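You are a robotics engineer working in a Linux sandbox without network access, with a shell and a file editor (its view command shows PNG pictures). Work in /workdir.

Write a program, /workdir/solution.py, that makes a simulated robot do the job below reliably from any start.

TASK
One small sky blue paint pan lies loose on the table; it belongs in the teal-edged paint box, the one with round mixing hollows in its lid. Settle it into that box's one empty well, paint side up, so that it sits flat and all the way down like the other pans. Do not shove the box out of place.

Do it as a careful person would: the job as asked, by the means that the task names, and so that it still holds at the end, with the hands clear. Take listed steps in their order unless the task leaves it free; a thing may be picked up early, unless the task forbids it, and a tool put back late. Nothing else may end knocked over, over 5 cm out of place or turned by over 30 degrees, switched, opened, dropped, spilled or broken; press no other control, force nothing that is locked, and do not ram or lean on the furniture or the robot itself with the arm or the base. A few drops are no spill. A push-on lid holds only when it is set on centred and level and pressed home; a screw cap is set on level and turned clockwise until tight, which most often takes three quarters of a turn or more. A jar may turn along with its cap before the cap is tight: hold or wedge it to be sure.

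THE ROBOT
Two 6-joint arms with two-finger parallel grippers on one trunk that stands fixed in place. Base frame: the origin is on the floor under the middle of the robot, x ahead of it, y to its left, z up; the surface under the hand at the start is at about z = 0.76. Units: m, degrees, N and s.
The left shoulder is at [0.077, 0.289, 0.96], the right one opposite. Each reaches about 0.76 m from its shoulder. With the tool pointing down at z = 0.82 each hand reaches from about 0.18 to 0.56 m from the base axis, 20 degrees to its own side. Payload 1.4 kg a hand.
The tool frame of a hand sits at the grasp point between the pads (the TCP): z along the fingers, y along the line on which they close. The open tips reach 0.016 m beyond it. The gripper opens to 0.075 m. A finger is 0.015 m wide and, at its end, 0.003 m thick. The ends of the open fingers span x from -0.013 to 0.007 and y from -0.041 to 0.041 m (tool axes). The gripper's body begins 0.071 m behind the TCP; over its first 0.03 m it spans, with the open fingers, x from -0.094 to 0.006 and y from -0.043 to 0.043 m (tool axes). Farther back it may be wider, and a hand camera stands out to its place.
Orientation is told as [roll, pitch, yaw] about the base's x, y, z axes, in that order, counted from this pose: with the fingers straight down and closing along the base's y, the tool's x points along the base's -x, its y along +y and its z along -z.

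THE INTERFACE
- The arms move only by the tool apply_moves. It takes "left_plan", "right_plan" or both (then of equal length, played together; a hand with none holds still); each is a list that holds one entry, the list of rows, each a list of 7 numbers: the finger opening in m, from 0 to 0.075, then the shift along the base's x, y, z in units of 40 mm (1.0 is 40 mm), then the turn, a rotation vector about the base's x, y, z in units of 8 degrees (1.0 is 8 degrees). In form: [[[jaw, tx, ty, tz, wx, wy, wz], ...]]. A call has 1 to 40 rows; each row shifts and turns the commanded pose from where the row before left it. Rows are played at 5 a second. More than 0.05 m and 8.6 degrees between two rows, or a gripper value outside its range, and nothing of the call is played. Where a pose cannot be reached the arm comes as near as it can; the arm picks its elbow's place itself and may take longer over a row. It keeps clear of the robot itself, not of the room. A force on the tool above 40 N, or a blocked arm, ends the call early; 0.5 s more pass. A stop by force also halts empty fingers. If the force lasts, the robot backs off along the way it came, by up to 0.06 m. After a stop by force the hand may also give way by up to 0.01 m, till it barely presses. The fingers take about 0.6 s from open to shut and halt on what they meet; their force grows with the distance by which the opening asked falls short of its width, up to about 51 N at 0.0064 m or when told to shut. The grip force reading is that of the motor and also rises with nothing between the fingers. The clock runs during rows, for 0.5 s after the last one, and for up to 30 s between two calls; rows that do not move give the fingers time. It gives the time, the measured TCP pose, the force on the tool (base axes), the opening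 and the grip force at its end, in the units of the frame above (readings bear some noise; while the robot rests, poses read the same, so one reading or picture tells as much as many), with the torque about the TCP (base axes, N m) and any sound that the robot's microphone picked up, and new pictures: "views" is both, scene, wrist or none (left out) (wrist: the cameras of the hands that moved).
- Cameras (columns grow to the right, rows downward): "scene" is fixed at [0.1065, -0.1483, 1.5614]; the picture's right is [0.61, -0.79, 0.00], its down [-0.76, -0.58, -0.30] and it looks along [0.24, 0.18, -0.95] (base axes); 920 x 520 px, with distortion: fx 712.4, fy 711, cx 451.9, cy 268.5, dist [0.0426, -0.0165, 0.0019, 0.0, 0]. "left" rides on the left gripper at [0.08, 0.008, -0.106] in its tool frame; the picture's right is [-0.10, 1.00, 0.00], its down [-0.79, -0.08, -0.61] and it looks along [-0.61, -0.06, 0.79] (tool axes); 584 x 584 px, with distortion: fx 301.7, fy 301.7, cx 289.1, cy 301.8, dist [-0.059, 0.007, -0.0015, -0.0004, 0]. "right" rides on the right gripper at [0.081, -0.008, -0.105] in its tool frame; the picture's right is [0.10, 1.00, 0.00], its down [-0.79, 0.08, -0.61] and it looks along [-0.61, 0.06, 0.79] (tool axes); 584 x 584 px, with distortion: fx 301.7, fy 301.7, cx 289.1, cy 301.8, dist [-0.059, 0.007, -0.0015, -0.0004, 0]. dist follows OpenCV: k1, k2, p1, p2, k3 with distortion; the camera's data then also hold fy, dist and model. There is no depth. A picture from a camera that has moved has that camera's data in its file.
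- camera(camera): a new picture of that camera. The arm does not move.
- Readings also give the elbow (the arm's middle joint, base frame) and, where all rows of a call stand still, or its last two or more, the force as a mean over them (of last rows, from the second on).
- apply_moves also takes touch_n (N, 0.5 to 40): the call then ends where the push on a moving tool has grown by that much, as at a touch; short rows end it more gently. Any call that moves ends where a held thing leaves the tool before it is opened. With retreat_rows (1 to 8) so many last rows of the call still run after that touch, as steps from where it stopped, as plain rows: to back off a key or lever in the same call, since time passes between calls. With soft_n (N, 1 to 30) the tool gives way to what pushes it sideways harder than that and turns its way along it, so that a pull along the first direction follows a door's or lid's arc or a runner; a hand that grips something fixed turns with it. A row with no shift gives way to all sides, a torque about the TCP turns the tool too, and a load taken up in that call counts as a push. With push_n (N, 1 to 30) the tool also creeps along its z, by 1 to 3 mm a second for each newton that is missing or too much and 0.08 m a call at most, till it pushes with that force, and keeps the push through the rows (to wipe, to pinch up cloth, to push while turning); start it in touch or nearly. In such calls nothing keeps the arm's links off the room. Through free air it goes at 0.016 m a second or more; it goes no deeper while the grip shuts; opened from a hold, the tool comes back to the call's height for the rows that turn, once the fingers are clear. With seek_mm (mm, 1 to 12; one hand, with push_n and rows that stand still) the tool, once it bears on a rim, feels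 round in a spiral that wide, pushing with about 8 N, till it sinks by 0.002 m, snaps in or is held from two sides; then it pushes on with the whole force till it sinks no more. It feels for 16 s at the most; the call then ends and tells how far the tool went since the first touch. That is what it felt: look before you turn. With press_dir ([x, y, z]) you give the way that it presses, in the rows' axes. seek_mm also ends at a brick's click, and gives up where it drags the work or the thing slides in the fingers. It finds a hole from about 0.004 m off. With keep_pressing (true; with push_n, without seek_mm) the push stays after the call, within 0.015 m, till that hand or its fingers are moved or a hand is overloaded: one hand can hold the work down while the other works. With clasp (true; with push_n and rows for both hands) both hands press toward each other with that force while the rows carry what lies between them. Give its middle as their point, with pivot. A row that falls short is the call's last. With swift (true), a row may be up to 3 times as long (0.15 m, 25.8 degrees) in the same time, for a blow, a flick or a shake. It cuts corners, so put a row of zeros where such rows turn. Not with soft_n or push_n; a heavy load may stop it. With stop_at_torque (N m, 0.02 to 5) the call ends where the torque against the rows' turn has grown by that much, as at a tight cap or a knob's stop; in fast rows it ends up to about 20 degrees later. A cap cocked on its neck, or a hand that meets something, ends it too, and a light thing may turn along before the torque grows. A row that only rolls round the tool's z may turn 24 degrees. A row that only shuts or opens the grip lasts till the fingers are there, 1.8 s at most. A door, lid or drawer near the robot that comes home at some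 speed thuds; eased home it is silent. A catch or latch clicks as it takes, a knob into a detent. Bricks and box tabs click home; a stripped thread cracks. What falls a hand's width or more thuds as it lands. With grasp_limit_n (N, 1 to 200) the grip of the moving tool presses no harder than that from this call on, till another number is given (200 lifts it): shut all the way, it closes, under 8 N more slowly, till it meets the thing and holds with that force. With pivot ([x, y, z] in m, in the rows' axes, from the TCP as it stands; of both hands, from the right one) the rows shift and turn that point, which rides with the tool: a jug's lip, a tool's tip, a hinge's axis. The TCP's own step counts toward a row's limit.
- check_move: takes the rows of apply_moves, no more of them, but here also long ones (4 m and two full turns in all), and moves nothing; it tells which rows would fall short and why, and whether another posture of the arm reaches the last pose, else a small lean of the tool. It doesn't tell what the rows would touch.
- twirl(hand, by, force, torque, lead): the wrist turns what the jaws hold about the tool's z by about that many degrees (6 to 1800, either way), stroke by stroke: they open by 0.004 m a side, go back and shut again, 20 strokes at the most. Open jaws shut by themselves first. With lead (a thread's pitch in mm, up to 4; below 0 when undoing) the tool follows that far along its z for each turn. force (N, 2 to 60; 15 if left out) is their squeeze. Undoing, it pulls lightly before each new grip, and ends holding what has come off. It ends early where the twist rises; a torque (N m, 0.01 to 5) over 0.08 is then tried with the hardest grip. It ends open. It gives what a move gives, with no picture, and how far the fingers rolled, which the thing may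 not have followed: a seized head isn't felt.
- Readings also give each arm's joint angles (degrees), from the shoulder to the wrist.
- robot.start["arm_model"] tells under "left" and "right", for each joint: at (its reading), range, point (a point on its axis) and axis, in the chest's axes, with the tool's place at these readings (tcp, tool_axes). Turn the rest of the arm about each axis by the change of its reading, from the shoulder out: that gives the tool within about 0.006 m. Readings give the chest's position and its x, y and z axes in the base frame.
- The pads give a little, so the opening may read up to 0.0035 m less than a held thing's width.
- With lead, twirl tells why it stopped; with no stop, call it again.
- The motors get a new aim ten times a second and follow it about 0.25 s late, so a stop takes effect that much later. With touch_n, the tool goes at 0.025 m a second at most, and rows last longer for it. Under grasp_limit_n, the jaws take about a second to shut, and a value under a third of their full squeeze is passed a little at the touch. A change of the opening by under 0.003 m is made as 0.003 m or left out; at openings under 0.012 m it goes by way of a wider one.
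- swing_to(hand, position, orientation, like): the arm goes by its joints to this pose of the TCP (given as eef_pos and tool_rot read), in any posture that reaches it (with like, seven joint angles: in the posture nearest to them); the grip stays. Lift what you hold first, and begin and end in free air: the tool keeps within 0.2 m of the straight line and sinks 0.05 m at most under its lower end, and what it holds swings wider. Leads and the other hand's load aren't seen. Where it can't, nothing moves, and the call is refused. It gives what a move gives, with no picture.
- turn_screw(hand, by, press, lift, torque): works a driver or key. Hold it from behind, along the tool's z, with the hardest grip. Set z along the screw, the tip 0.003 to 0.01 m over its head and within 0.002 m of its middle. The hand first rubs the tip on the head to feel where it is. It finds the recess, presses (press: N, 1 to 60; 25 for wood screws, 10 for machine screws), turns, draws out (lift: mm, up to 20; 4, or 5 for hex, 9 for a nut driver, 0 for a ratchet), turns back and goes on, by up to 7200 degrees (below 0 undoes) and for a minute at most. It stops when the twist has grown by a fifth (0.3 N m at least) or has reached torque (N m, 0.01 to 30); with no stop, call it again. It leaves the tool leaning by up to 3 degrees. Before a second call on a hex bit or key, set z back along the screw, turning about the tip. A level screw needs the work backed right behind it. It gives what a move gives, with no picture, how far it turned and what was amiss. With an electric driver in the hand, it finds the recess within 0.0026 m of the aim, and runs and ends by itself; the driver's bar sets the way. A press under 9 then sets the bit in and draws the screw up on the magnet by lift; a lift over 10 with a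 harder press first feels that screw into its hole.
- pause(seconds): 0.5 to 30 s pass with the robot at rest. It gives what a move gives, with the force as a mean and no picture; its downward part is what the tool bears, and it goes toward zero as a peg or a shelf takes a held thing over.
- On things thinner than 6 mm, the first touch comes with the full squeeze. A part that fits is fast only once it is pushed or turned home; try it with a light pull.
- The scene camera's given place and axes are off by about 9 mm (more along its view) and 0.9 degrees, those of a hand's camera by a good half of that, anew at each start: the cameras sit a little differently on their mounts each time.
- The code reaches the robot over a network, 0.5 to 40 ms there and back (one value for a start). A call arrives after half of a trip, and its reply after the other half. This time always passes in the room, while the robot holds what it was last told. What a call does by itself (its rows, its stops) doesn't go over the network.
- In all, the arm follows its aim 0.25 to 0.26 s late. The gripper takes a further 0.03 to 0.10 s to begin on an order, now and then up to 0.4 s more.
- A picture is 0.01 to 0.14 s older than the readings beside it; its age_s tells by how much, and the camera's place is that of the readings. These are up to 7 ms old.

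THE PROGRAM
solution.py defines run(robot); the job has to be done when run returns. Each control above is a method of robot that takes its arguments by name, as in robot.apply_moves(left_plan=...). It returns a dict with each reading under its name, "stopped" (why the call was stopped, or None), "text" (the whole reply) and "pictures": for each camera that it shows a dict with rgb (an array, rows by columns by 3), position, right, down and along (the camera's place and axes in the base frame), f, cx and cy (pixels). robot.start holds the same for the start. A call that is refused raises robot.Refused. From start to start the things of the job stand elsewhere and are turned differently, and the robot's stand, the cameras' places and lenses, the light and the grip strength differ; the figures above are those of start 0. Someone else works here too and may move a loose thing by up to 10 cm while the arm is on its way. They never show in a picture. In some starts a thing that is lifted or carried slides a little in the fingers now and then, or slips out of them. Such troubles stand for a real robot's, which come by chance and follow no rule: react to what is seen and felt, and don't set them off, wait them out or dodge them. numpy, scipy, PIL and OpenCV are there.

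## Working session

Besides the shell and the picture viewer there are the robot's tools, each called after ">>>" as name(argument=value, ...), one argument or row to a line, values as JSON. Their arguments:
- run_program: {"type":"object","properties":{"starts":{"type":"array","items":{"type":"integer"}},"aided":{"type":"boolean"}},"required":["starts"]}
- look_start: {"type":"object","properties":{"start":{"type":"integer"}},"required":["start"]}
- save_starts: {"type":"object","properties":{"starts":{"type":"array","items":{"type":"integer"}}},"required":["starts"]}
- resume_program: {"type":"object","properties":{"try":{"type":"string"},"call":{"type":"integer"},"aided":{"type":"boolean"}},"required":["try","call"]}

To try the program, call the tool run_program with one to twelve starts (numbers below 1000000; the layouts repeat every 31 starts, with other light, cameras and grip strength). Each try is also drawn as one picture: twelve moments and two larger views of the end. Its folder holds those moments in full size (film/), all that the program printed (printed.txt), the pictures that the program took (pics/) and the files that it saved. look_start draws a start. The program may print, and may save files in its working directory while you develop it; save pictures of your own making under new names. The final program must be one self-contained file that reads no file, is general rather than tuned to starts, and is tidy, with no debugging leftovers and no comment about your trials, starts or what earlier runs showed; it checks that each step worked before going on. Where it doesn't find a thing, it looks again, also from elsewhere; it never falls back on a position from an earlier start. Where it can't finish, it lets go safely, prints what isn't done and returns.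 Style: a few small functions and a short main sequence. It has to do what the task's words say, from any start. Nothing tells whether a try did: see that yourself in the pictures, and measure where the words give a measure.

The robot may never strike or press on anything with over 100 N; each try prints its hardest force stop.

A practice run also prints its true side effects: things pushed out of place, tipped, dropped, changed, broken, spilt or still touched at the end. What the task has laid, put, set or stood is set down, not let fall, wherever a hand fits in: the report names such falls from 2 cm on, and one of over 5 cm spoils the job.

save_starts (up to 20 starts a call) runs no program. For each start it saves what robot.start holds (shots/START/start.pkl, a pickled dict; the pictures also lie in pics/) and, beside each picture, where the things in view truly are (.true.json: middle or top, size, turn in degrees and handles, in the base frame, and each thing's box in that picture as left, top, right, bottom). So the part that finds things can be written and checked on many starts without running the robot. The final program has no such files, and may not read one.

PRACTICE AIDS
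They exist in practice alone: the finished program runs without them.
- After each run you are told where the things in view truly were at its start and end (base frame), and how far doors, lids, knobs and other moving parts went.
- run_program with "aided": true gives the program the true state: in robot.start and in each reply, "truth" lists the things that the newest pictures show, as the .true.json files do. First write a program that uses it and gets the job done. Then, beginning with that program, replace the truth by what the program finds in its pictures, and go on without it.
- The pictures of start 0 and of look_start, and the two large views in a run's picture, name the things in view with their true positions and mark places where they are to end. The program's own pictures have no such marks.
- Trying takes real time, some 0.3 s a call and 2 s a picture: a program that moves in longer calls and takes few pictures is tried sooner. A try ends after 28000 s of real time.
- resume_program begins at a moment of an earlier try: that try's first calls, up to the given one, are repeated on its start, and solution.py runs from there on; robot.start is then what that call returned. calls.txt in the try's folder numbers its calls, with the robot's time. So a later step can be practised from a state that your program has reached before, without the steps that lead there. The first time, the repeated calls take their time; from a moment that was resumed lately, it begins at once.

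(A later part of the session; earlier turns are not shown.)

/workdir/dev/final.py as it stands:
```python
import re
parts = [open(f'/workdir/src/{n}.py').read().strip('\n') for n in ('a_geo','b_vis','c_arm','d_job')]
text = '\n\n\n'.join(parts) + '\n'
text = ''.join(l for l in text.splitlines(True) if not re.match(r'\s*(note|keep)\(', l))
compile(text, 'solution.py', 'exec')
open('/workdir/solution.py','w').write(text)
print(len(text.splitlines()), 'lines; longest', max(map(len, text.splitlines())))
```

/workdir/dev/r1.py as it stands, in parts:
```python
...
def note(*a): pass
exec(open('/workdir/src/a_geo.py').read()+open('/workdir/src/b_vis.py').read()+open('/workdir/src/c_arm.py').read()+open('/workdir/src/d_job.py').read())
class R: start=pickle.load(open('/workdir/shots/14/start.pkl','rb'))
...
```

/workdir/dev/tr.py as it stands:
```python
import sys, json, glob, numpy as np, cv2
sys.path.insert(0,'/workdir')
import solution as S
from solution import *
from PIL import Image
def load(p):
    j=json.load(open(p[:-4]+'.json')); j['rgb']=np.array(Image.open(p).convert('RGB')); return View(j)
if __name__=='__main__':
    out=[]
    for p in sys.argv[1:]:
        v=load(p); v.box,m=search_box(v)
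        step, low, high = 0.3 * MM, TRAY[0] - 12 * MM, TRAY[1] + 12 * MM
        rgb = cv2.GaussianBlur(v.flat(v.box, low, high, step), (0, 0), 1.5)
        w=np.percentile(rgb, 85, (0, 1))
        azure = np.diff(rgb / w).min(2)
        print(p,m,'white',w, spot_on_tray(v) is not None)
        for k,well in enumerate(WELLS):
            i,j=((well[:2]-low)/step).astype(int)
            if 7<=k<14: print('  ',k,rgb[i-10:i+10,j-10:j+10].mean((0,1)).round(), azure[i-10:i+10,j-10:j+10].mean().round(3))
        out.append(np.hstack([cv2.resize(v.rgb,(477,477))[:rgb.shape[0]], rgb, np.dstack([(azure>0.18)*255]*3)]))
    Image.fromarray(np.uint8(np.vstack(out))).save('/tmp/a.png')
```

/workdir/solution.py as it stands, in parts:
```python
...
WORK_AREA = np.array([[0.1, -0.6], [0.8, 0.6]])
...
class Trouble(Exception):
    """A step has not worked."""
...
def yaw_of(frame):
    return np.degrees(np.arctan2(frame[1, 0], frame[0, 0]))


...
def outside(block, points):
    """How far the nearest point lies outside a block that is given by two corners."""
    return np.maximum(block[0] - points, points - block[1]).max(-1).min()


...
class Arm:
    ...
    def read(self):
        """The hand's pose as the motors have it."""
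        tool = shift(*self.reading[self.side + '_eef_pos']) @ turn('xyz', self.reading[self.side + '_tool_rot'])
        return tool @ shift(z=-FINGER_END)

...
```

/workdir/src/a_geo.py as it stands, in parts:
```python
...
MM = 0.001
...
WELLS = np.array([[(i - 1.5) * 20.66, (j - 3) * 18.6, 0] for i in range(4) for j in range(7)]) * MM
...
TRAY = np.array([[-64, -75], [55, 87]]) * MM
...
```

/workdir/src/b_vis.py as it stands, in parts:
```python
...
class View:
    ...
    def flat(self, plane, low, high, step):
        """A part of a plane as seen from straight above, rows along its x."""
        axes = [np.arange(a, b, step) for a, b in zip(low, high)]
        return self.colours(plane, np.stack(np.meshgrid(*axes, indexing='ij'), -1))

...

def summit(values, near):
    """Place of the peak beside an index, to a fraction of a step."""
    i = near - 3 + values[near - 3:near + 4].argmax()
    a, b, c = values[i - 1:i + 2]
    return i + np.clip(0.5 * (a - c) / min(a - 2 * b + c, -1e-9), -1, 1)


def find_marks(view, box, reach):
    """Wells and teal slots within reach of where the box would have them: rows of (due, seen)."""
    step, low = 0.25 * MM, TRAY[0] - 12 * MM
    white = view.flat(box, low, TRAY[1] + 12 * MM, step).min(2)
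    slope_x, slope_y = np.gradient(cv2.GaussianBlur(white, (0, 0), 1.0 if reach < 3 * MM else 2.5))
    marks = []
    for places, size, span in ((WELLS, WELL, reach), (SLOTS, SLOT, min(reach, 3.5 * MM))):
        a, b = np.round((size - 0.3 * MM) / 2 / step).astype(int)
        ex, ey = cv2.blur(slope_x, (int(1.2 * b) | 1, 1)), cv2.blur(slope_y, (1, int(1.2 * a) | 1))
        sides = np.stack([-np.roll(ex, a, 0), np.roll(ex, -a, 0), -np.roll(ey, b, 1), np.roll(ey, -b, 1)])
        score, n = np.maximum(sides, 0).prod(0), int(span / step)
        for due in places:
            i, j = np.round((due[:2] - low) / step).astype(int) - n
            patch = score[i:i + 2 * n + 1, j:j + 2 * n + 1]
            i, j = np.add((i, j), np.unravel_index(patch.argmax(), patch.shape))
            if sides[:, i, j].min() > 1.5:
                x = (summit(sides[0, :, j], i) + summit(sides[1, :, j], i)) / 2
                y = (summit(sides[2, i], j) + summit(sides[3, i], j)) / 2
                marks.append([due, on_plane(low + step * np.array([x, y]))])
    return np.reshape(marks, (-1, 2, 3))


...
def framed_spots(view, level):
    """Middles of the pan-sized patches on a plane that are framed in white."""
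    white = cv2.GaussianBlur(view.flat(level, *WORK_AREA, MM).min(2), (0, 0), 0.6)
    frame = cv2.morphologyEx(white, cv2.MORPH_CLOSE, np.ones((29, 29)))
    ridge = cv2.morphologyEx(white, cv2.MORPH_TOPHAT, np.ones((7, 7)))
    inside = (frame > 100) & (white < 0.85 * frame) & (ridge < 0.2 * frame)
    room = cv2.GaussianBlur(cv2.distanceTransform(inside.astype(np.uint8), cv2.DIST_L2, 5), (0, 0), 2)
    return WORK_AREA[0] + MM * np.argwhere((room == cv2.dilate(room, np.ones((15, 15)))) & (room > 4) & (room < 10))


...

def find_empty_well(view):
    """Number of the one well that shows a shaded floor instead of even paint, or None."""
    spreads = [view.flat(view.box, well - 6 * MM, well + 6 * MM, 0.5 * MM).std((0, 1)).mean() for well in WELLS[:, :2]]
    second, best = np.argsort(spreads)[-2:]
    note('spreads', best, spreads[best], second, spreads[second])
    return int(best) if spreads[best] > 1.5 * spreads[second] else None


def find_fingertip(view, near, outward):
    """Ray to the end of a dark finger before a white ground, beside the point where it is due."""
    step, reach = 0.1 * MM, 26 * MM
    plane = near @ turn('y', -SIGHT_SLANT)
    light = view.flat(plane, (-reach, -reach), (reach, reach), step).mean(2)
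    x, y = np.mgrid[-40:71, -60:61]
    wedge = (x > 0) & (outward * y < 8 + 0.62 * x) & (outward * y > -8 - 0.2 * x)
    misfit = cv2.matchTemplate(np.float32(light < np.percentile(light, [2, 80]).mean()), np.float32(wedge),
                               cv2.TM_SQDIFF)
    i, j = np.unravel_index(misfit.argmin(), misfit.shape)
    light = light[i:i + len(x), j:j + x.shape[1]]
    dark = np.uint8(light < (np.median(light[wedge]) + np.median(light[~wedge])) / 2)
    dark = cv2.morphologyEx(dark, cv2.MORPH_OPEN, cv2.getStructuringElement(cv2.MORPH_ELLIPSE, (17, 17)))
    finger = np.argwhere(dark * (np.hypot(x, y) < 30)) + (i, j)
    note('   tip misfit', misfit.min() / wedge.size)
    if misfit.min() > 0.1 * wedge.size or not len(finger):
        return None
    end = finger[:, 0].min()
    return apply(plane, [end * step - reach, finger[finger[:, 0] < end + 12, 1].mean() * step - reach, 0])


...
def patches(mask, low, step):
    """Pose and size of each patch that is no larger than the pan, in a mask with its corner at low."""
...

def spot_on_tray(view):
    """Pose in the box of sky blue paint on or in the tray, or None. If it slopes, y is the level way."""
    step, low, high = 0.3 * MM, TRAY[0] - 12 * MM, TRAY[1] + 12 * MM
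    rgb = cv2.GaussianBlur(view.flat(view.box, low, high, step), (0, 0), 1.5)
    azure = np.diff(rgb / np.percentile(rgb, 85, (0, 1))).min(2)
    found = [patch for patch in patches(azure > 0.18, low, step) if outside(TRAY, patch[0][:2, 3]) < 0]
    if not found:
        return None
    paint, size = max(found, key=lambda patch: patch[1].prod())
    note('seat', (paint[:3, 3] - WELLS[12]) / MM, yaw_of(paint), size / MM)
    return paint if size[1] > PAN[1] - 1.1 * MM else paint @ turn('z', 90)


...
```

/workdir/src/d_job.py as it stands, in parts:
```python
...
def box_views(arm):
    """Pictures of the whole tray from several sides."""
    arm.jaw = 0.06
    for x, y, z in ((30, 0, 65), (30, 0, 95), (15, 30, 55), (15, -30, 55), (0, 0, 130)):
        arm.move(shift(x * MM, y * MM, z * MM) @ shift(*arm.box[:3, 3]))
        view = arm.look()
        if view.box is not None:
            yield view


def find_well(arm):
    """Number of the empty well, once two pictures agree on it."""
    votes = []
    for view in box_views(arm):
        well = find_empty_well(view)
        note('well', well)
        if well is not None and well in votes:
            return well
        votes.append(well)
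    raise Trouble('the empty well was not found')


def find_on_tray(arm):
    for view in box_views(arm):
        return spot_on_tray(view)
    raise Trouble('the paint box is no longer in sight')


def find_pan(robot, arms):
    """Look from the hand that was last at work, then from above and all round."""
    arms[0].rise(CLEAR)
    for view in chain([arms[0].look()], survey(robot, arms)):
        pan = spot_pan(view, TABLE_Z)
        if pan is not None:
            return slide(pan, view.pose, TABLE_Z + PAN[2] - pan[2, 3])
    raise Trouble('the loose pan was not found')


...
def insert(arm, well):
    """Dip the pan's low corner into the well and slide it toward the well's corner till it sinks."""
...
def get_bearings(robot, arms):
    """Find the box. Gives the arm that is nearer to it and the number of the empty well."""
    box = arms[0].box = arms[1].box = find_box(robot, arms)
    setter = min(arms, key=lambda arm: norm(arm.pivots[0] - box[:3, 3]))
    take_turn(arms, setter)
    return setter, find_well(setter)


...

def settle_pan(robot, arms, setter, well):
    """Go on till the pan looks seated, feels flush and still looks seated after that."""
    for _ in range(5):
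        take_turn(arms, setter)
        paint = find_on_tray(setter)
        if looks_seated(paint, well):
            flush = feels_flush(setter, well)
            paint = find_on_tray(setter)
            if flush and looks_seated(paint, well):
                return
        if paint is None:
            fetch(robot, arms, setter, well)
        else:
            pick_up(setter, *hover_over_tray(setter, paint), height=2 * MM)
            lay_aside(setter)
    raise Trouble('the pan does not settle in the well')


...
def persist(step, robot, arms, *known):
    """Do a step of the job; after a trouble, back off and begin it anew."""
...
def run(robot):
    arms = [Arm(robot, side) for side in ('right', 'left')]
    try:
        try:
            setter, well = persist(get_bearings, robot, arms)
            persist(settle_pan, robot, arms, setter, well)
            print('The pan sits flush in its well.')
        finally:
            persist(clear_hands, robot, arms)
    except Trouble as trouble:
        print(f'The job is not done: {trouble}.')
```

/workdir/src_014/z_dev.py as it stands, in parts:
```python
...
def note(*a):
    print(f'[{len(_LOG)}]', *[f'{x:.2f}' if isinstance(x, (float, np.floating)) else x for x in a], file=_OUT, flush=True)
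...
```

```bash
cd /workdir && cat > dev/tr3.py <<'E'
import sys; sys.path.insert(0,'/workdir/dev')
from tr import *
import pickle
np.set_printoptions(suppress=True,linewidth=200)
R=pickle.load(open('/tmp/boxes.pkl','rb'))
step, low, high = 0.3 * MM, TRAY[0] - 12 * MM, TRAY[1] + 12 * MM
def stat(p,box):
    v=load(p)
    rgb = cv2.GaussianBlur(v.flat(box, low, high, step), (0, 0), 1.5)
    w=np.percentile(rgb, 85, (0, 1)); az=np.diff(rgb / w).min(2)
    ij=((WELLS[:,:2]-low)/step).astype(int)
    c=np.array([rgb[i-10:i+10,j-10:j+10].mean((0,1)) for i,j in ij]); a=np.array([az[i-10:i+10,j-10:j+10].mean() for i,j in ij])
    return w,c,a
for d,res in R.items():
    top=[r for r in res if abs(inv(r[1])[2,3]-0.186)<0.015 and abs(inv(r[1])[0,3]+0.05)<0.02 and abs(inv(r[1])[1,3])<0.03]
    if not top: print(d,'none'); continue
    p,box,m=top[-1]
    w,c,a=stat(p,box)
    print(p[5:17],p[-13:-10],m,w.astype(int),'sky',c[12].astype(int),a[12].round(2),'teal',c[13].astype(int),'other',np.delete(a,12).max().round(2))
for p,box,m in R['runs/023_start174'][:22]:
    w,c,a=stat(p,box); print(p[-13:-10],m,(inv(box)[:3,3]/MM).astype(int),'sky',c[12].astype(int),a[12].round(2),'teal',c[13].astype(int),'turq',c[10].astype(int))
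E
python3 dev/tr3.py
```

```text
016_start10/ 131 42 [254 240 208] sky [ 64 139 202] 0.33 teal [ 61 127 134] other 0.12
016_start17/ 130 42 [254 253 230] sky [ 61 145 219] 0.33 teal [ 57 130 143] other 0.11
016_start20/ 133 42 [254 253 233] sky [ 64 146 227] 0.33 teal [ 60 132 150] other 0.12
016_start22/ 173 42 [253 240 215] sky [ 62 136 206] 0.32 teal [ 57 122 135] other 0.12
016_start28/ 150 42 [229 230 217] sky [ 57 135 209] 0.34 teal [ 53 122 138] other 0.11
016_start6/p 140 42 [254 253 232] sky [ 69 151 227] 0.32 teal [ 64 137 151] other 0.11
016_start8/p 137 42 [254 247 218] sky [ 61 139 209] 0.32 teal [ 57 125 136] other 0.12
020_start102 114 42 [234 231 216] sky [ 66 142 210] 0.33 teal [ 62 132 143] other 0.09
020_start104 199 42 [237 228 203] sky [ 62 131 195] 0.31 teal [ 58 121 131] other 0.11
020_start106 162 42 [200 197 174] sky [ 47 110 165] 0.32 teal [ 44  99 107] other 0.11
020_start107 117 42 [222 216 196] sky [ 57 125 190] 0.32 teal [ 52 113 124] other 0.11
020_start109 125 42 [242 241 227] sky [ 71 151 223] 0.33 teal [ 68 141 154] other 0.09
020_start111 120 42 [252 243 219] sky [ 69 146 213] 0.33 teal [ 65 136 143] other 0.1
020_start116 124 42 [240 223 199] sky [ 59 128 190] 0.33 teal [ 55 115 124] other 0.11
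020_start118 123 42 [254 250 224] sky [ 64 143 217] 0.32 teal [ 59 128 142] other 0.12
020_start119 122 42 [254 243 221] sky [ 55 134 214] 0.33 teal [ 51 123 143] other 0.14
020_start122 119 42 [246 233 210] sky [ 58 131 202] 0.33 teal [ 53 118 132] other 0.12
021_start155 079 42 [252 245 227] sky [ 65 141 219] 0.32 teal [ 61 128 145] other 0.11
021_start156 122 42 [254 249 228] sky [ 64 145 220] 0.33 teal [ 60 132 147] other 0.11
021_start157 080 42 [231 227 211] sky [ 64 138 205] 0.33 teal [ 59 125 136] other 0.1
021_start158 115 42 [253 249 225] sky [ 65 144 217] 0.32 teal [ 61 132 143] other 0.11
021_start159 124 42 [254 253 234] sky [ 67 150 226] 0.33 teal [ 61 134 148] other 0.1
021_start160 147 42 [254 253 237] sky [ 70 152 229] 0.33 teal [ 64 137 150] other 0.09
021_start161 078 42 [249 240 222] sky [ 68 147 221] 0.34 teal [ 64 134 148] other 0.11
021_start162 118 42 [254 252 238] sky [ 69 149 230] 0.32 teal [ 63 133 150] other 0.1
021_start179 123 42 [254 253 239] sky [ 68 150 232] 0.33 teal [ 64 139 156] other 0.1
021_start182 078 42 [216 201 184] sky [ 44 111 180] 0.35 teal [ 40 100 117] other 0.14
021_start185 129 42 [254 250 228] sky [ 68 149 220] 0.33 teal [ 64 136 146] other 0.1
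022_start163 076 42 [246 238 216] sky [ 60 136 209] 0.33 teal [ 56 123 137] other 0.12
022_start164 122 42 [254 254 254] sky [ 90 190 254] 0.25 teal [ 85 178 196] other 0.07
022_start165 077 42 [234 253 243] sky [ 57 150 239] 0.35 teal [ 53 139 161] other 0.11
022_start166 111 42 [252 238 209] sky [ 65 137 204] 0.32 teal [ 61 126 136] other 0.12
022_start167 086 42 [254 254 249] sky [ 79 166 248] 0.34 teal [ 73 149 164] other 0.07
022_start168 122 42 [241 231 206] sky [ 57 129 197] 0.32 teal [ 53 116 128] other 0.12
022_start169 109 42 [254 251 232] sky [ 65 148 225] 0.33 teal [ 61 136 149] other 0.1
022_start170 075 42 [254 254 252] sky [ 73 167 252] 0.34 teal [ 68 151 167] other 0.07
022_start171 117 42 [248 237 211] sky [ 65 140 210] 0.33 teal [ 61 130 140] other 0.12
022_start172 114 42 [228 215 189] sky [ 56 121 181] 0.32 teal [ 53 110 119] other 0.11
023_start173 125 42 [254 254 254] sky [ 89 180 254] 0.29 teal [ 85 168 179] other 0.05
023_start174 244 42 [254 254 254] sky [123 251 254] 0.01 teal [116 234 250] other 0.07
023_start175 083 42 [233 218 196] sky [ 54 122 188] 0.33 teal [ 49 110 123] other 0.12
023_start176 080 42 [254 245 222] sky [ 61 139 213] 0.33 teal [ 57 126 141] other 0.12
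023_start177 106 42 [254 250 229] sky [ 59 143 224] 0.34 teal [ 55 128 146] other 0.13
023_start178 123 42 [240 233 213] sky [ 60 135 208] 0.33 teal [ 56 123 139] other 0.12
023_start180 127 42 [240 239 222] sky [ 60 139 214] 0.33 teal [ 56 125 140] other 0.11
023_start181 117 42 [249 230 207] sky [ 57 130 201] 0.33 teal [ 52 118 133] other 0.13
023_start183 081 42 [253 246 221] sky [ 62 142 213] 0.33 teal [ 58 129 142] other 0.12
023_start184 131 42 [254 242 215] sky [ 60 136 208] 0.33 teal [ 55 122 136] other 0.13
003 41 [-55   8 244] sky [253 253 189] -0.25 teal [118 235 250] turq [116 253 253]
011 42 [-49  -4 185] sky [254 253 189] -0.25 teal [115 234 251] turq [114 253 254]
013 42 [-52  -4 213] sky [253 250 179] -0.28 teal [110 223 240] turq [109 253 253]
015 42 [-67  25 181] sky [253 246 174] -0.29 teal [118 230 246] turq [112 253 253]
018 41 [-69 -30 176] sky [253 246 182] -0.25 teal [111 224 240] turq [117 254 254]
021 42 [-53  -4 188] sky [254 252 187] -0.26 teal [115 233 250] turq [116 254 254]
023 42 [-53  -4 188] sky [253 249 177] -0.28 teal [109 222 238] turq [110 254 254]
053 34 [-103   26  131] sky [193 199 190] -0.04 teal [151 235 246] turq [134 253 249]
055 34 [-100   24  124] sky [148 180 203] 0.09 teal [139 217 229] turq [127 249 241]
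058 33 [-98  26 119] sky [145 187 210] 0.09 teal [150 229 240] turq [135 254 252]
061 32 [-100   25  119] sky [137 194 226] 0.13 teal [151 228 240] turq [136 253 249]
064 33 [-102   23  119] sky [152 211 253] 0.17 teal [143 216 227] turq [130 244 235]
075 42 [-55   0 189] sky [116 240 253] 0.05 teal [110 222 239] turq [109 254 254]
076 42 [-55   0 190] sky [125 253 254] 0.0 teal [118 238 253] turq [117 253 253]
082 37 [-130 -166  247] sky [133 253 253] 0.0 teal [129 246 254] turq [129 254 254]
084 36 [-130   31  242] sky [156 254 253] -0.0 teal [152 249 254] turq [141 253 253]
087 42 [-30  15 244] sky [115 244 254] 0.04 teal [109 226 242] turq [105 253 253]
105 42 [-52  -7 190] sky [113 235 253] 0.07 teal [107 217 233] turq [106 253 253]
106 42 [-52  -7 190] sky [116 240 254] 0.05 teal [110 223 239] turq [110 254 254]
112 36 [-130 -167  247] sky [142 253 253] -0.0 teal [138 254 254] turq [136 254 253]
114 38 [-128   31  243] sky [165 253 253] 0.0 teal [161 253 253] turq [149 254 253]
116 42 [-29  15 243] sky [107 228 254] 0.1 teal [103 212 229] turq [100 254 253]
```

```bash
cd /workdir && cat > dev/tr4.py <<'E'
import sys; sys.path.insert(0,'/workdir/dev')
from tr import *
import pickle
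np.set_printoptions(suppress=True,linewidth=200,precision=1)
R=pickle.load(open('/tmp/boxes.pkl','rb'))
def spreads(v,box): return np.array([v.flat(box, well - 6 * MM, well + 6 * MM, 0.5 * MM).std((0, 1)).mean() for well in WELLS[:, :2]])
out=[]
for d,res in R.items():
    line=[]
    for p,box,m in res:
        n=int(p[-13:-10])
        if 10<=n<=18:
            v=load(p); s=spreads(v,box); o=np.argsort(s)[::-1]
            line.append(f'{n}: {o[0]} {s[o[0]]:.0f}/{o[1]} {s[o[1]]:.0f}')
            if d.endswith('174') or (d[-3:] in('164','173','106','165') and n==11): out.append(v.flat(box,(-0.045,-0.07),(0.045,0.07),0.00025))
    print(d[5:],' | '.join(line))
out=out[:len(out)//2*2]
Image.fromarray(np.uint8(np.vstack([np.hstack(out[i:i+2]) for i in range(0,len(out),2)]))).save('/tmp/a.png')
E
python3 dev/tr4.py
```

```text
016_start10 11: 12 16/8 6 | 14: 12 16/11 6 | 17: 12 17/11 6
016_start17 11: 12 18/22 6 | 14: 12 16/22 6 | 17: 12 17/22 6 | 18: 12 17/22 6
016_start20 11: 12 19/11 7 | 14: 12 15/22 7 | 17: 12 17/11 7 | 18: 12 17/11 7
016_start22 11: 12 17/11 6 | 14: 12 15/11 6 | 17: 12 16/11 6 | 18: 12 15/11 6
016_start28 11: 12 17/11 6 | 14: 12 16/22 7 | 17: 12 16/11 6 | 18: 12 16/19 6
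016_start6 11: 12 19/11 6 | 13: 12 16/11 6 | 17: 12 19/11 6 | 18: 12 19/11 6
016_start8 11: 12 18/11 6 | 14: 12 16/22 6 | 17: 12 17/11 6 | 18: 12 18/11 6
020_start102 11: 12 15/11 6 | 14: 12 16/11 6 | 17: 12 16/8 6 | 18: 12 17/8 6
020_start104 11: 12 19/11 7 | 13: 12 16/22 6 | 17: 12 21/11 7 | 18: 12 22/11 7
020_start106 11: 12 16/22 5 | 14: 12 13/22 6 | 17: 12 15/22 5 | 18: 12 15/22 5
020_start107 11: 12 18/19 6 | 14: 12 15/19 6 | 17: 12 16/19 6 | 18: 12 16/19 6
020_start109 11: 12 17/11 7 | 14: 12 16/11 7 | 17: 12 18/11 8 | 18: 12 18/11 8
020_start111 11: 12 23/8 6 | 13: 12 15/8 6 | 17: 12 19/11 6 | 18: 12 20/8 6
020_start116 11: 12 18/11 6 | 14: 12 15/22 6 | 17: 12 16/11 6 | 18: 12 16/11 6
020_start118 11: 12 19/11 6 | 13: 12 18/11 6 | 17: 12 19/11 6 | 18: 12 19/11 6
020_start119 11: 12 23/8 5 | 14: 12 17/22 5 | 17: 12 17/22 5 | 18: 12 19/22 6
020_start122 11: 12 17/26 5 | 14: 12 14/19 5 | 17: 12 16/26 5
021_start155 11: 12 19/19 7 | 14: 12 17/26 6 | 17: 12 18/26 6 | 18: 12 18/11 6
021_start156 11: 12 21/11 7 | 13: 12 18/11 7 | 17: 12 17/11 7 | 18: 12 18/11 7
021_start157 11: 12 19/19 6 | 13: 12 17/11 6 | 17: 12 19/19 6 | 18: 12 19/19 6
021_start158 11: 12 17/22 6 | 14: 12 15/22 6 | 17: 12 16/8 5 | 18: 12 16/8 6
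021_start159 11: 12 17/11 6 | 14: 12 19/19 7 | 17: 12 17/11 6 | 18: 12 17/11 6
021_start160 11: 12 18/19 6 | 13: 12 15/19 6 | 17: 12 18/19 6 | 18: 12 17/19 6
021_start161 11: 12 16/11 7 | 14: 12 15/11 7 | 17: 12 16/11 7 | 18: 12 16/11 7
021_start162 11: 12 16/11 7 | 13: 12 15/11 7 | 17: 12 16/11 7 | 18: 12 17/11 7
021_start179 11: 12 21/11 7 | 14: 12 16/22 6 | 17: 12 18/11 6 | 18: 12 17/11 6
021_start182 11: 12 16/26 5 | 13: 12 16/26 5 | 17: 12 15/26 5 | 18: 12 15/26 5
021_start185 11: 12 18/19 6 | 14: 12 16/19 7 | 17: 12 20/19 7 | 18: 12 21/19 7
022_start163 11: 12 16/11 6 | 13: 12 14/11 6 | 17: 12 16/11 6 | 18: 12 16/11 6
022_start164 11: 12 26/11 8 | 13: 12 18/11 8 | 17: 12 23/11 8 | 18: 12 24/11 8
022_start165 11: 12 21/26 5 | 13: 12 16/22 6 | 17: 12 19/22 6 | 18: 12 19/22 6
022_start166 11: 12 18/11 6 | 14: 12 16/11 6 | 17: 12 20/11 7 | 18: 12 17/11 7
022_start167 11: 12 18/11 7 | 13: 12 16/11 7 | 17: 12 15/11 6 | 18: 12 16/11 7
022_start168 11: 12 16/11 6 | 13: 12 15/11 6 | 17: 12 16/11 6 | 18: 12 17/11 6
022_start169 11: 12 18/11 6 | 13: 12 16/19 6 | 17: 12 17/11 7 | 18: 12 17/11 6
022_start170 11: 12 18/11 7 | 14: 12 16/19 7 | 17: 12 16/11 6 | 18: 12 16/26 6
022_start171 11: 12 19/11 6 | 13: 12 16/11 6 | 17: 12 20/11 7 | 18: 12 19/11 7
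022_start172 11: 12 15/11 5 | 13: 12 14/11 6 | 17: 12 15/22 5 | 18: 12 16/11 6
023_start173 11: 12 22/8 7 | 13: 12 18/8 7 | 17: 12 20/8 7 | 18: 12 19/8 7
023_start174 11: 12 20/11 12 | 13: 12 16/11 11 | 15: 12 17/11 16 | 18: 12 35/11 14
023_start175 11: 12 17/11 6 | 14: 12 15/11 6 | 17: 12 17/11 6 | 18: 12 16/11 6
023_start176 12: 12 18/11 6 | 14: 12 16/22 6 | 18: 12 15/11 6
023_start177 11: 12 17/10 5 | 14: 12 14/22 6 | 17: 12 15/11 6 | 18: 12 15/11 6
023_start178 11: 12 15/11 7 | 14: 12 17/11 7 | 17: 12 16/11 8 | 18: 12 14/11 6
023_start180 11: 12 18/19 6 | 13: 12 17/22 6 | 17: 12 17/19 6 | 18: 12 16/11 6
023_start181 11: 12 20/8 6 | 14: 12 16/22 6 | 17: 12 18/11 6 | 18: 12 18/22 6
023_start183 11: 12 18/11 6 | 13: 12 15/11 7 | 17: 12 19/11 7 | 18: 12 17/11 7
023_start184 11: 12 16/26 6 | 14: 12 16/11 6 | 17: 12 17/11 6 | 18: 12 17/11 6
```

View /tmp/a.png

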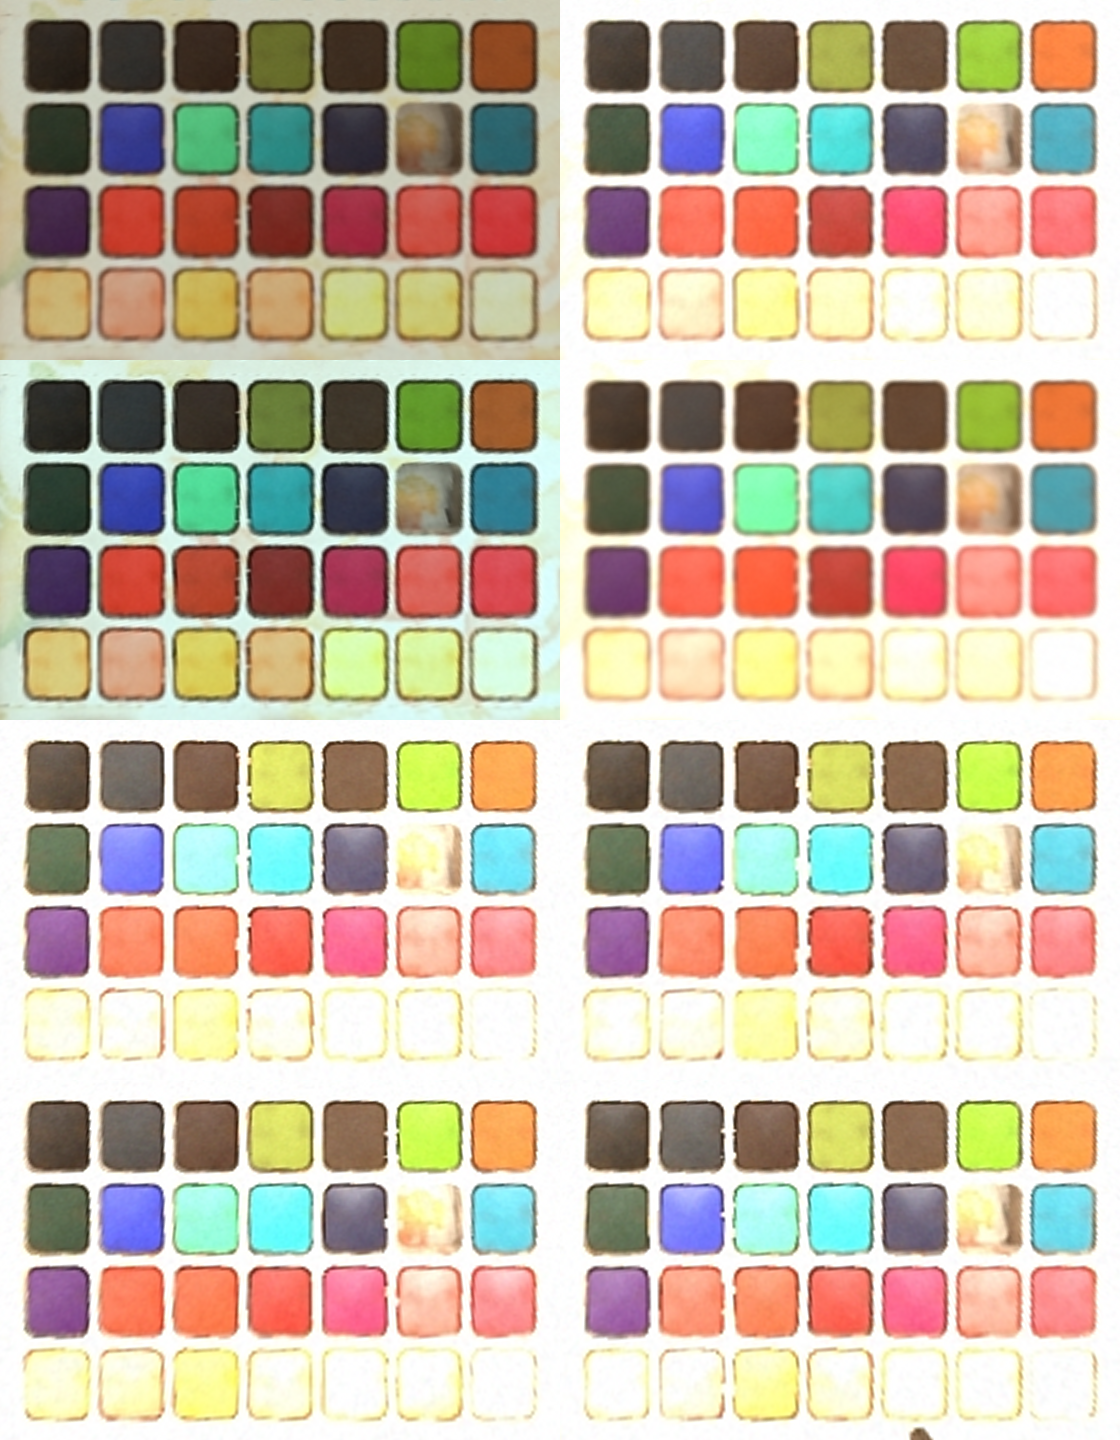

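```bash
cd /workdir && cat > dev/tr5.py <<'E'
import sys; sys.path.insert(0,'/workdir/dev')
from tr import *
import pickle
np.set_printoptions(suppress=True,linewidth=200,precision=2)
R=pickle.load(open('/tmp/boxes.pkl','rb'))
G=lambda p,s: cv2.GaussianBlur(p,(0,0),s)
def poly(p,deg):
    n,m=p.shape[:2]; x,y=np.mgrid[-1:1:n*1j,-1:1:m*1j]
    A=np.stack([x**i*y**j for i in range(deg+1) for j in range(deg+1-i)],-1).reshape(n*m,-1)
    b=p.reshape(-1,3); return (b-A@np.linalg.lstsq(A,b,rcond=None)[0]).std(0).mean()
F={'std':lambda p:p.std((0,1)).mean(),'lin':lambda p:poly(G(p,1.5),1),'quad':lambda p:poly(G(p,1.5),2),
   'dog1.5-4':lambda p:(G(p,1.5)-G(p,4)).std((0,1)).mean(),'dog2-3':lambda p:(G(p,2)-G(p,3)).std((0,1)).mean(),'dog1.5-2.5':lambda p:(G(p,1.5)-G(p,2.5)).std((0,1)).mean()}
res={k:[] for k in F}; names=[]
for d,rs in R.items():
    for p,box,m in rs:
        n=int(p[-13:-10])
        if 10<=n<=(18 if d.endswith('174') else 14):
            for gain in ((1,1.15,1.3) if d[-3:] in ('174','164','173') else (1,)):
                v=load(p); v.rgb=(v.rgb*gain).clip(0,255)
                P=[v.flat(box, w - 6 * MM, w + 6 * MM, 0.5 * MM) for w in WELLS[:, :2]]
                names.append((d[-3:],n,gain))
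                for k,f in F.items():
                    s=np.array([f(q) for q in P]); res[k].append(s[12]/np.delete(s,12).max())
g=np.array([n[0]=='174' for n in names])
for k in F: r=np.array(res[k]); print(k,'others',np.percentile(r[~g],[0,5,50]),'174',r[g])
E
python3 dev/tr5.py
```

```text
std others [1.2  2.2  2.76] 174 [1.63 1.12 0.68 1.44 0.94 0.59 1.05 0.76 0.55 2.47 1.96 1.47]
lin others [1.53 2.34 2.94] 174 [2.09 1.47 0.84 1.67 1.1  0.7  1.1  0.85 0.63 3.71 2.94 2.16]
quad others [1.53 1.61 1.91] 174 [2.11 1.61 1.   1.53 1.15 0.75 1.03 0.82 0.58 2.89 2.54 1.96]
dog1.5-4 others [1.67 1.99 2.55] 174 [2.32 1.72 1.   1.83 1.27 0.76 1.19 0.93 0.66 4.09 3.46 2.66]
dog2-3 others [1.76 1.92 2.51] 174 [2.39 1.77 1.07 1.88 1.32 0.81 1.26 0.99 0.71 4.3  3.68 2.85]
dog1.5-2.5 others [1.81 1.9  2.52] 174 [2.69 2.1  1.34 2.1  1.55 1.   1.49 1.21 0.87 4.48 4.09 3.25]
```

```bash
cd /workdir && cp solution.py dev/solution_v1.py && python3 - <<'E'
import re
b=open('src/b_vis.py').read()
i,j=b.index('def find_empty_well'),b.index('def find_fingertip')
b=b[:i]+'''def shading(view):
    """How much sharp shading each well shows: paint is even or has a soft gloss, a bare well has not."""
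    insides = [view.flat(view.box, well - 6 * MM, well + 6 * MM, 0.5 * MM) for well in WELLS[:, :2]]
    return np.array([(blur(inside, 1.5) - blur(inside, 2.5)).std((0, 1)).mean() for inside in insides])


'''+b[j:]
b=b.replace('"""How much sharp shading each well shows: paint is even or has a soft gloss, a bare well has not."""','"""How much sharp shading each well shows. Paint has little, even where it is glossy."""')
i,j=b.index('def spot_on_tray'),b.index('    if not found:')
b=b[:i]+'''def spot_on_tray(view, before):
    """Pose in the box of sky blue paint on or in the tray, or None. If it slopes, y is the level way.

    Glare washes out its hue, so it also counts what is much bluer than in a picture from before."""
    step, low, high = 0.3 * MM, TRAY[0] - 12 * MM, TRAY[1] + 12 * MM
    trays = [blur(v.flat(v.box, low, high, step), 1.5) for v in (view, before)]
    now, then = (rgb / np.percentile(rgb, 85, (0, 1)) for rgb in trays)
    cyan, was_cyan = (rgb[..., 1:].min(2) - rgb[..., 0] for rgb in (now, then))
    blue = (np.diff(now).min(2) > 0.18) | (cyan > 0.25 + cv2.dilate(was_cyan, np.ones((5, 5))).clip(0))
    found = [patch for patch in patches(blue, low, step) if outside(TRAY, patch[0][:2, 3]) < 0]
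'''+b[j:]
b=b.replace('def summit(values, near):','''def blur(image, sigma):
    return cv2.GaussianBlur(image, (0, 0), sigma)


def summit(values, near):''')
b=b.replace('cv2.GaussianBlur(white, (0, 0), 1.0 if reach < 3 * MM else 2.5)','blur(white, 1.0 if reach < 3 * MM else 2.5)')
b=b.replace('cv2.GaussianBlur(view.flat(level, *WORK_AREA, MM).min(2), (0, 0), 0.6)','blur(view.flat(level, *WORK_AREA, MM).min(2), 0.6)')
b=b.replace('cv2.GaussianBlur(cv2.distanceTransform(inside.astype(np.uint8), cv2.DIST_L2, 5), (0, 0), 2)','blur(cv2.distanceTransform(inside.astype(np.uint8), cv2.DIST_L2, 5), 2)')
open('src/b_vis.py','w').write(b)
d=open('src/d_job.py').read()
d=d.replace('((30, 0, 65), (30, 0, 95), (15, 30, 55), (15, -30, 55), (0, 0, 130))','((30, 0, 65), (15, -30, 55), (15, 30, 55), (30, 0, 95), (0, 0, 130))')
i,j=d.index('def find_well'),d.index('def find_pan')
d=d[:i]+'''def find_well(arm):
    """Number of the empty well, once it stands out from two or more sides, and a picture of the tray."""
    views = []
    for view in box_views(arm):
        views.append(view)
        total = sum(map(shading, views))
        second, best = np.argsort(total)[-2:]
        note('well', best, total[best] / total[second])
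        if len(views) >= 2 and total[best] > 1.5 * total[second]:
            return int(best), views[0]
    raise Trouble('the empty well was not found')


def find_on_tray(arm, before):
    for view in box_views(arm):
        return spot_on_tray(view, before)
    raise Trouble('the paint box is no longer in sight')


'''+d[j:]
d=d.replace('"""Find the box. Gives the arm that is nearer to it and the number of the empty well."""','"""Find the box. Gives the arm that is nearer to it, the empty well and a picture of the tray."""')
d=d.replace('return setter, find_well(setter)','return setter, *find_well(setter)')
d=d.replace('def settle_pan(robot, arms, setter, well):','def settle_pan(robot, arms, setter, well, before):').replace('find_on_tray(setter)','find_on_tray(setter, before)')
d=d.replace('''setter, well = persist(get_bearings, robot, arms)
            persist(settle_pan, robot, arms, setter, well)''','''setter, well, before = persist(get_bearings, robot, arms)
            persist(settle_pan, robot, arms, setter, well, before)''')
open('src/d_job.py','w').write(d)
E
python3 dev/final.py; grep -n GaussianBlur solution.py
cat > dev/tr6.py <<'E'
import sys; sys.path.insert(0,'/workdir/dev')
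from tr import *
import pickle, solution_v1 as V1
R=pickle.load(open('/tmp/boxes.pkl','rb'))
def f(p): return '-' if p is None else '(%.1f %.1f %d)'%(*(p[:2,3]-WELLS[12,:2])/MM,yaw_of(p))
for d,res in R.items():
  for gain in ((1,1.15,1.3) if d[-3:] in ('174','164','173') else (1,1.7) if '016' in d else (1,)):
    top=[r for r in res if int(r[0][-13:-10])>=10 and abs(inv(r[1])[2,3]-0.186)<0.04 and abs(inv(r[1])[0,3]+0.05)<0.025 and abs(inv(r[1])[1,3])<0.04]
    vs=[]
    for p,box,m in top[:12]:
        v=load(p); v.box=box; v.rgb=(v.rgb*gain).clip(0,255); vs.append(v)
    o=[(f(spot_on_tray(v,vs[0])),f(V1.spot_on_tray(v))) for v in vs]
    print(d[5:],gain,*[a if a==b else f'{a}<{b}' for a,b in o])
E
python3 dev/tr6.py
```

```text
887 lines; longest 119
165:    return cv2.GaussianBlur(image, (0, 0), sigma)
016_start10 1 - - - - (-4.0 -3.3 2) - - (-0.3 0.4 0) (-0.3 0.3 0)
016_start10 1.7 - - - - (-4.2 -3.3 0)<- - - (-0.3 0.3 0)<- (-0.3 0.3 0)<-
016_start17 1 - - - - (-0.1 2.9 18) - - (-0.3 0.3 0) (-0.3 0.3 0)
016_start17 1.7 - - - - (-0.2 2.4 17)<- - - (-0.1 0.3 0)<- (-0.4 0.3 0)<-
016_start20 1 - - - - (-2.4 3.4 0) - - (-0.7 -0.3 0) (-0.4 -0.0 0)
016_start20 1.7 - - - - (-2.4 2.6 0)<- - - (-0.4 -0.2 0)<- (-0.4 -0.0 0)<-
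016_start22 1 - - - - (1.7 -36.8 1) - - (-2.9 38.9 -34) - - (0.2 0.1 0) (-0.1 0.4 0)
016_start22 1.7 - - - - - - - (-3.1 38.8 -34)<- - - (0.2 0.1 0)<- (-0.1 0.3 0)<-
016_start28 1 - - - - (-1.2 -2.7 0) - - - - (-0.1 -0.2 0) (-0.3 -0.0 0)
016_start28 1.7 - - - - (-1.2 -2.7 0)<- - - - - (-0.1 -0.2 0)<- (-0.3 -0.2 0)<-
016_start6 1 - - - (0.6 -0.0 89) (0.6 -0.3 89) - - (-0.1 -0.2 0) (0.0 0.3 89)
016_start6 1.7 - - - (0.6 -0.3 0)<(0.6 -0.9 89) (0.5 -0.5 0)<- - - (-0.1 -0.0 0)<- (-0.1 0.1 0)<-
016_start8 1 - - - - (0.2 0.7 8) (-0.7 0.6 3) - (-0.6 0.1 0) (-0.6 0.3 2)
016_start8 1.7 - - - - (0.0 0.6 7)<(-0.3 0.7 0) (-0.7 0.4 2)<(-1.1 0.4 2) - (-0.6 0.1 0)<- (-0.4 0.3 0)<-
020_start102 1 - - - - - - (-0.4 -0.3 0) (-0.4 -0.2 0)
020_start104 1 - - - - - - - - - - - -
020_start106 1 - - - - - - - - - - (-0.6 -0.5 0) (-0.4 -0.3 0)
020_start107 1 - - - - - - (0.0 -0.0 0) (0.0 -0.0 0)
020_start109 1 - - - - - - (-0.4 -0.5 0) (-0.4 -0.5 0)
020_start111 1 - - - - - - (-0.3 -0.2 0) (-0.4 -0.0 0)
020_start116 1 - - - - - - (-0.1 -0.0 0) (0.0 0.3 0)
020_start118 1 - - - - - - - - (-0.1 -0.6 0) (-0.2 -0.6 2)
020_start119 1 - - - - - - (-0.6 -0.5 0) (-0.6 -0.3 0)
020_start122 1 - - - - - - (-0.7 -0.0 0) (-0.7 0.1 0)
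021_start155 1 - - - - (-0.6 -0.5 0) (-0.4 0.1 0)
021_start156 1 - - - - - - (-0.1 -0.6 0) (-0.1 -0.3 0)
021_start157 1 - - - - (-0.1 -0.0 0) (-0.1 -0.0 0)
021_start158 1 - - - - - - (0.2 0.3 89) (0.0 0.3 0)
021_start159 1 - - - - - - (-0.3 -0.3 0) (0.0 0.3 0)
021_start160 1 - - - - - - - - (-0.3 -0.0 0) (0.0 -0.0 0)
021_start161 1 - - - - (-0.4 -0.3 0) (-0.1 0.1 0)
021_start162 1 - - - - - - (-0.1 0.1 0) (-0.1 0.1 0)
021_start179 1 - - - - - - - - (-0.6 -0.3 0) (-0.3 -0.0 0)
021_start182 1 - - - - (-0.4 -0.5 0) (-0.1 -0.2 0)
021_start185 1 - - - - - - (-0.6 -0.6 0) (-0.6 -0.3 0)
022_start163 1 - - - - (-0.7 0.1 0) (-0.6 0.3 0)
022_start164 1 - - - - - - (-0.6 -0.0 0) (-0.6 0.3 0)
022_start164 1.15 - - - - - - (-0.6 -0.0 0) (-0.6 0.3 0)<-
022_start164 1.3 - - - - - - (-0.6 -0.0 0)<- (-0.6 0.3 0)<-
022_start165 1 - - - - (0.3 -0.8 0) (0.3 -0.8 0)
022_start166 1 - - - - - - (-0.3 -0.0 89) (-0.1 0.3 89)
022_start167 1 - - - - - - - (-0.1 -0.0 0) (-0.1 0.1 0)
022_start168 1 - - - - - - (-0.6 -0.0 0) (-0.6 0.3 0)
022_start169 1 - - - - - - (-0.3 -0.3 0) (-0.3 -0.3 0)
022_start170 1 - - - - (-0.4 0.3 0) (-0.4 0.3 0)
022_start171 1 - - - - - - (0.3 0.4 0) (0.0 0.3 0)
022_start172 1 - - - - - - (-0.7 -0.5 0) (-0.7 -0.3 0)
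023_start173 1 - - - - - - (-0.3 -0.0 2) (-0.3 0.1 0)
023_start173 1.15 - - - - - - (-0.3 -0.0 0)<- (-0.3 0.1 0)<(0.6 0.1 0)
023_start173 1.3 - - - - - - (-0.4 -0.2 0)<- (0.0 -0.0 0)<-
023_start174 1 - - - - - - (0.2 -0.2 0)<- (0.2 -0.2 0)<- (0.2 -0.3 0)<- (0.2 -0.2 0)<- (0.2 -0.2 0)<- (0.2 -0.2 0)<-
023_start174 1.15 - - - - - - (0.2 -0.2 0)<- (0.2 -0.2 0)<- (0.2 -0.2 0)<- (0.2 -0.2 0)<- (0.2 -0.2 0)<- (0.2 -0.2 0)<-
023_start174 1.3 - - - - - - (0.0 -0.3 0)<- (0.4 -0.3 1)<- (0.2 -0.2 0)<- (0.2 -0.2 0)<- (0.5 -0.3 0)<- (0.2 -0.3 2)<-
023_start175 1 - - - - (0.3 -0.3 0) (0.0 -0.6 0)
023_start176 1 - - - - (0.0 -0.0 0) (0.0 0.3 0)
023_start177 1 - - - - - - (-0.3 -0.2 0) (-0.3 -0.3 0)
023_start178 1 - - - - - - (-0.3 0.3 0) (-0.3 0.3 0)
023_start180 1 - - - - - - (-0.6 -0.3 0) (-0.6 -0.0 0)
023_start181 1 - - - - - - (0.0 -0.6 0) (-0.1 -0.5 0)
023_start183 1 - - - - (-0.4 -0.3 0) (-0.4 -0.5 0)
023_start184 1 - - - - - - - - (-0.4 -0.0 0) (-0.6 0.3 0)
```

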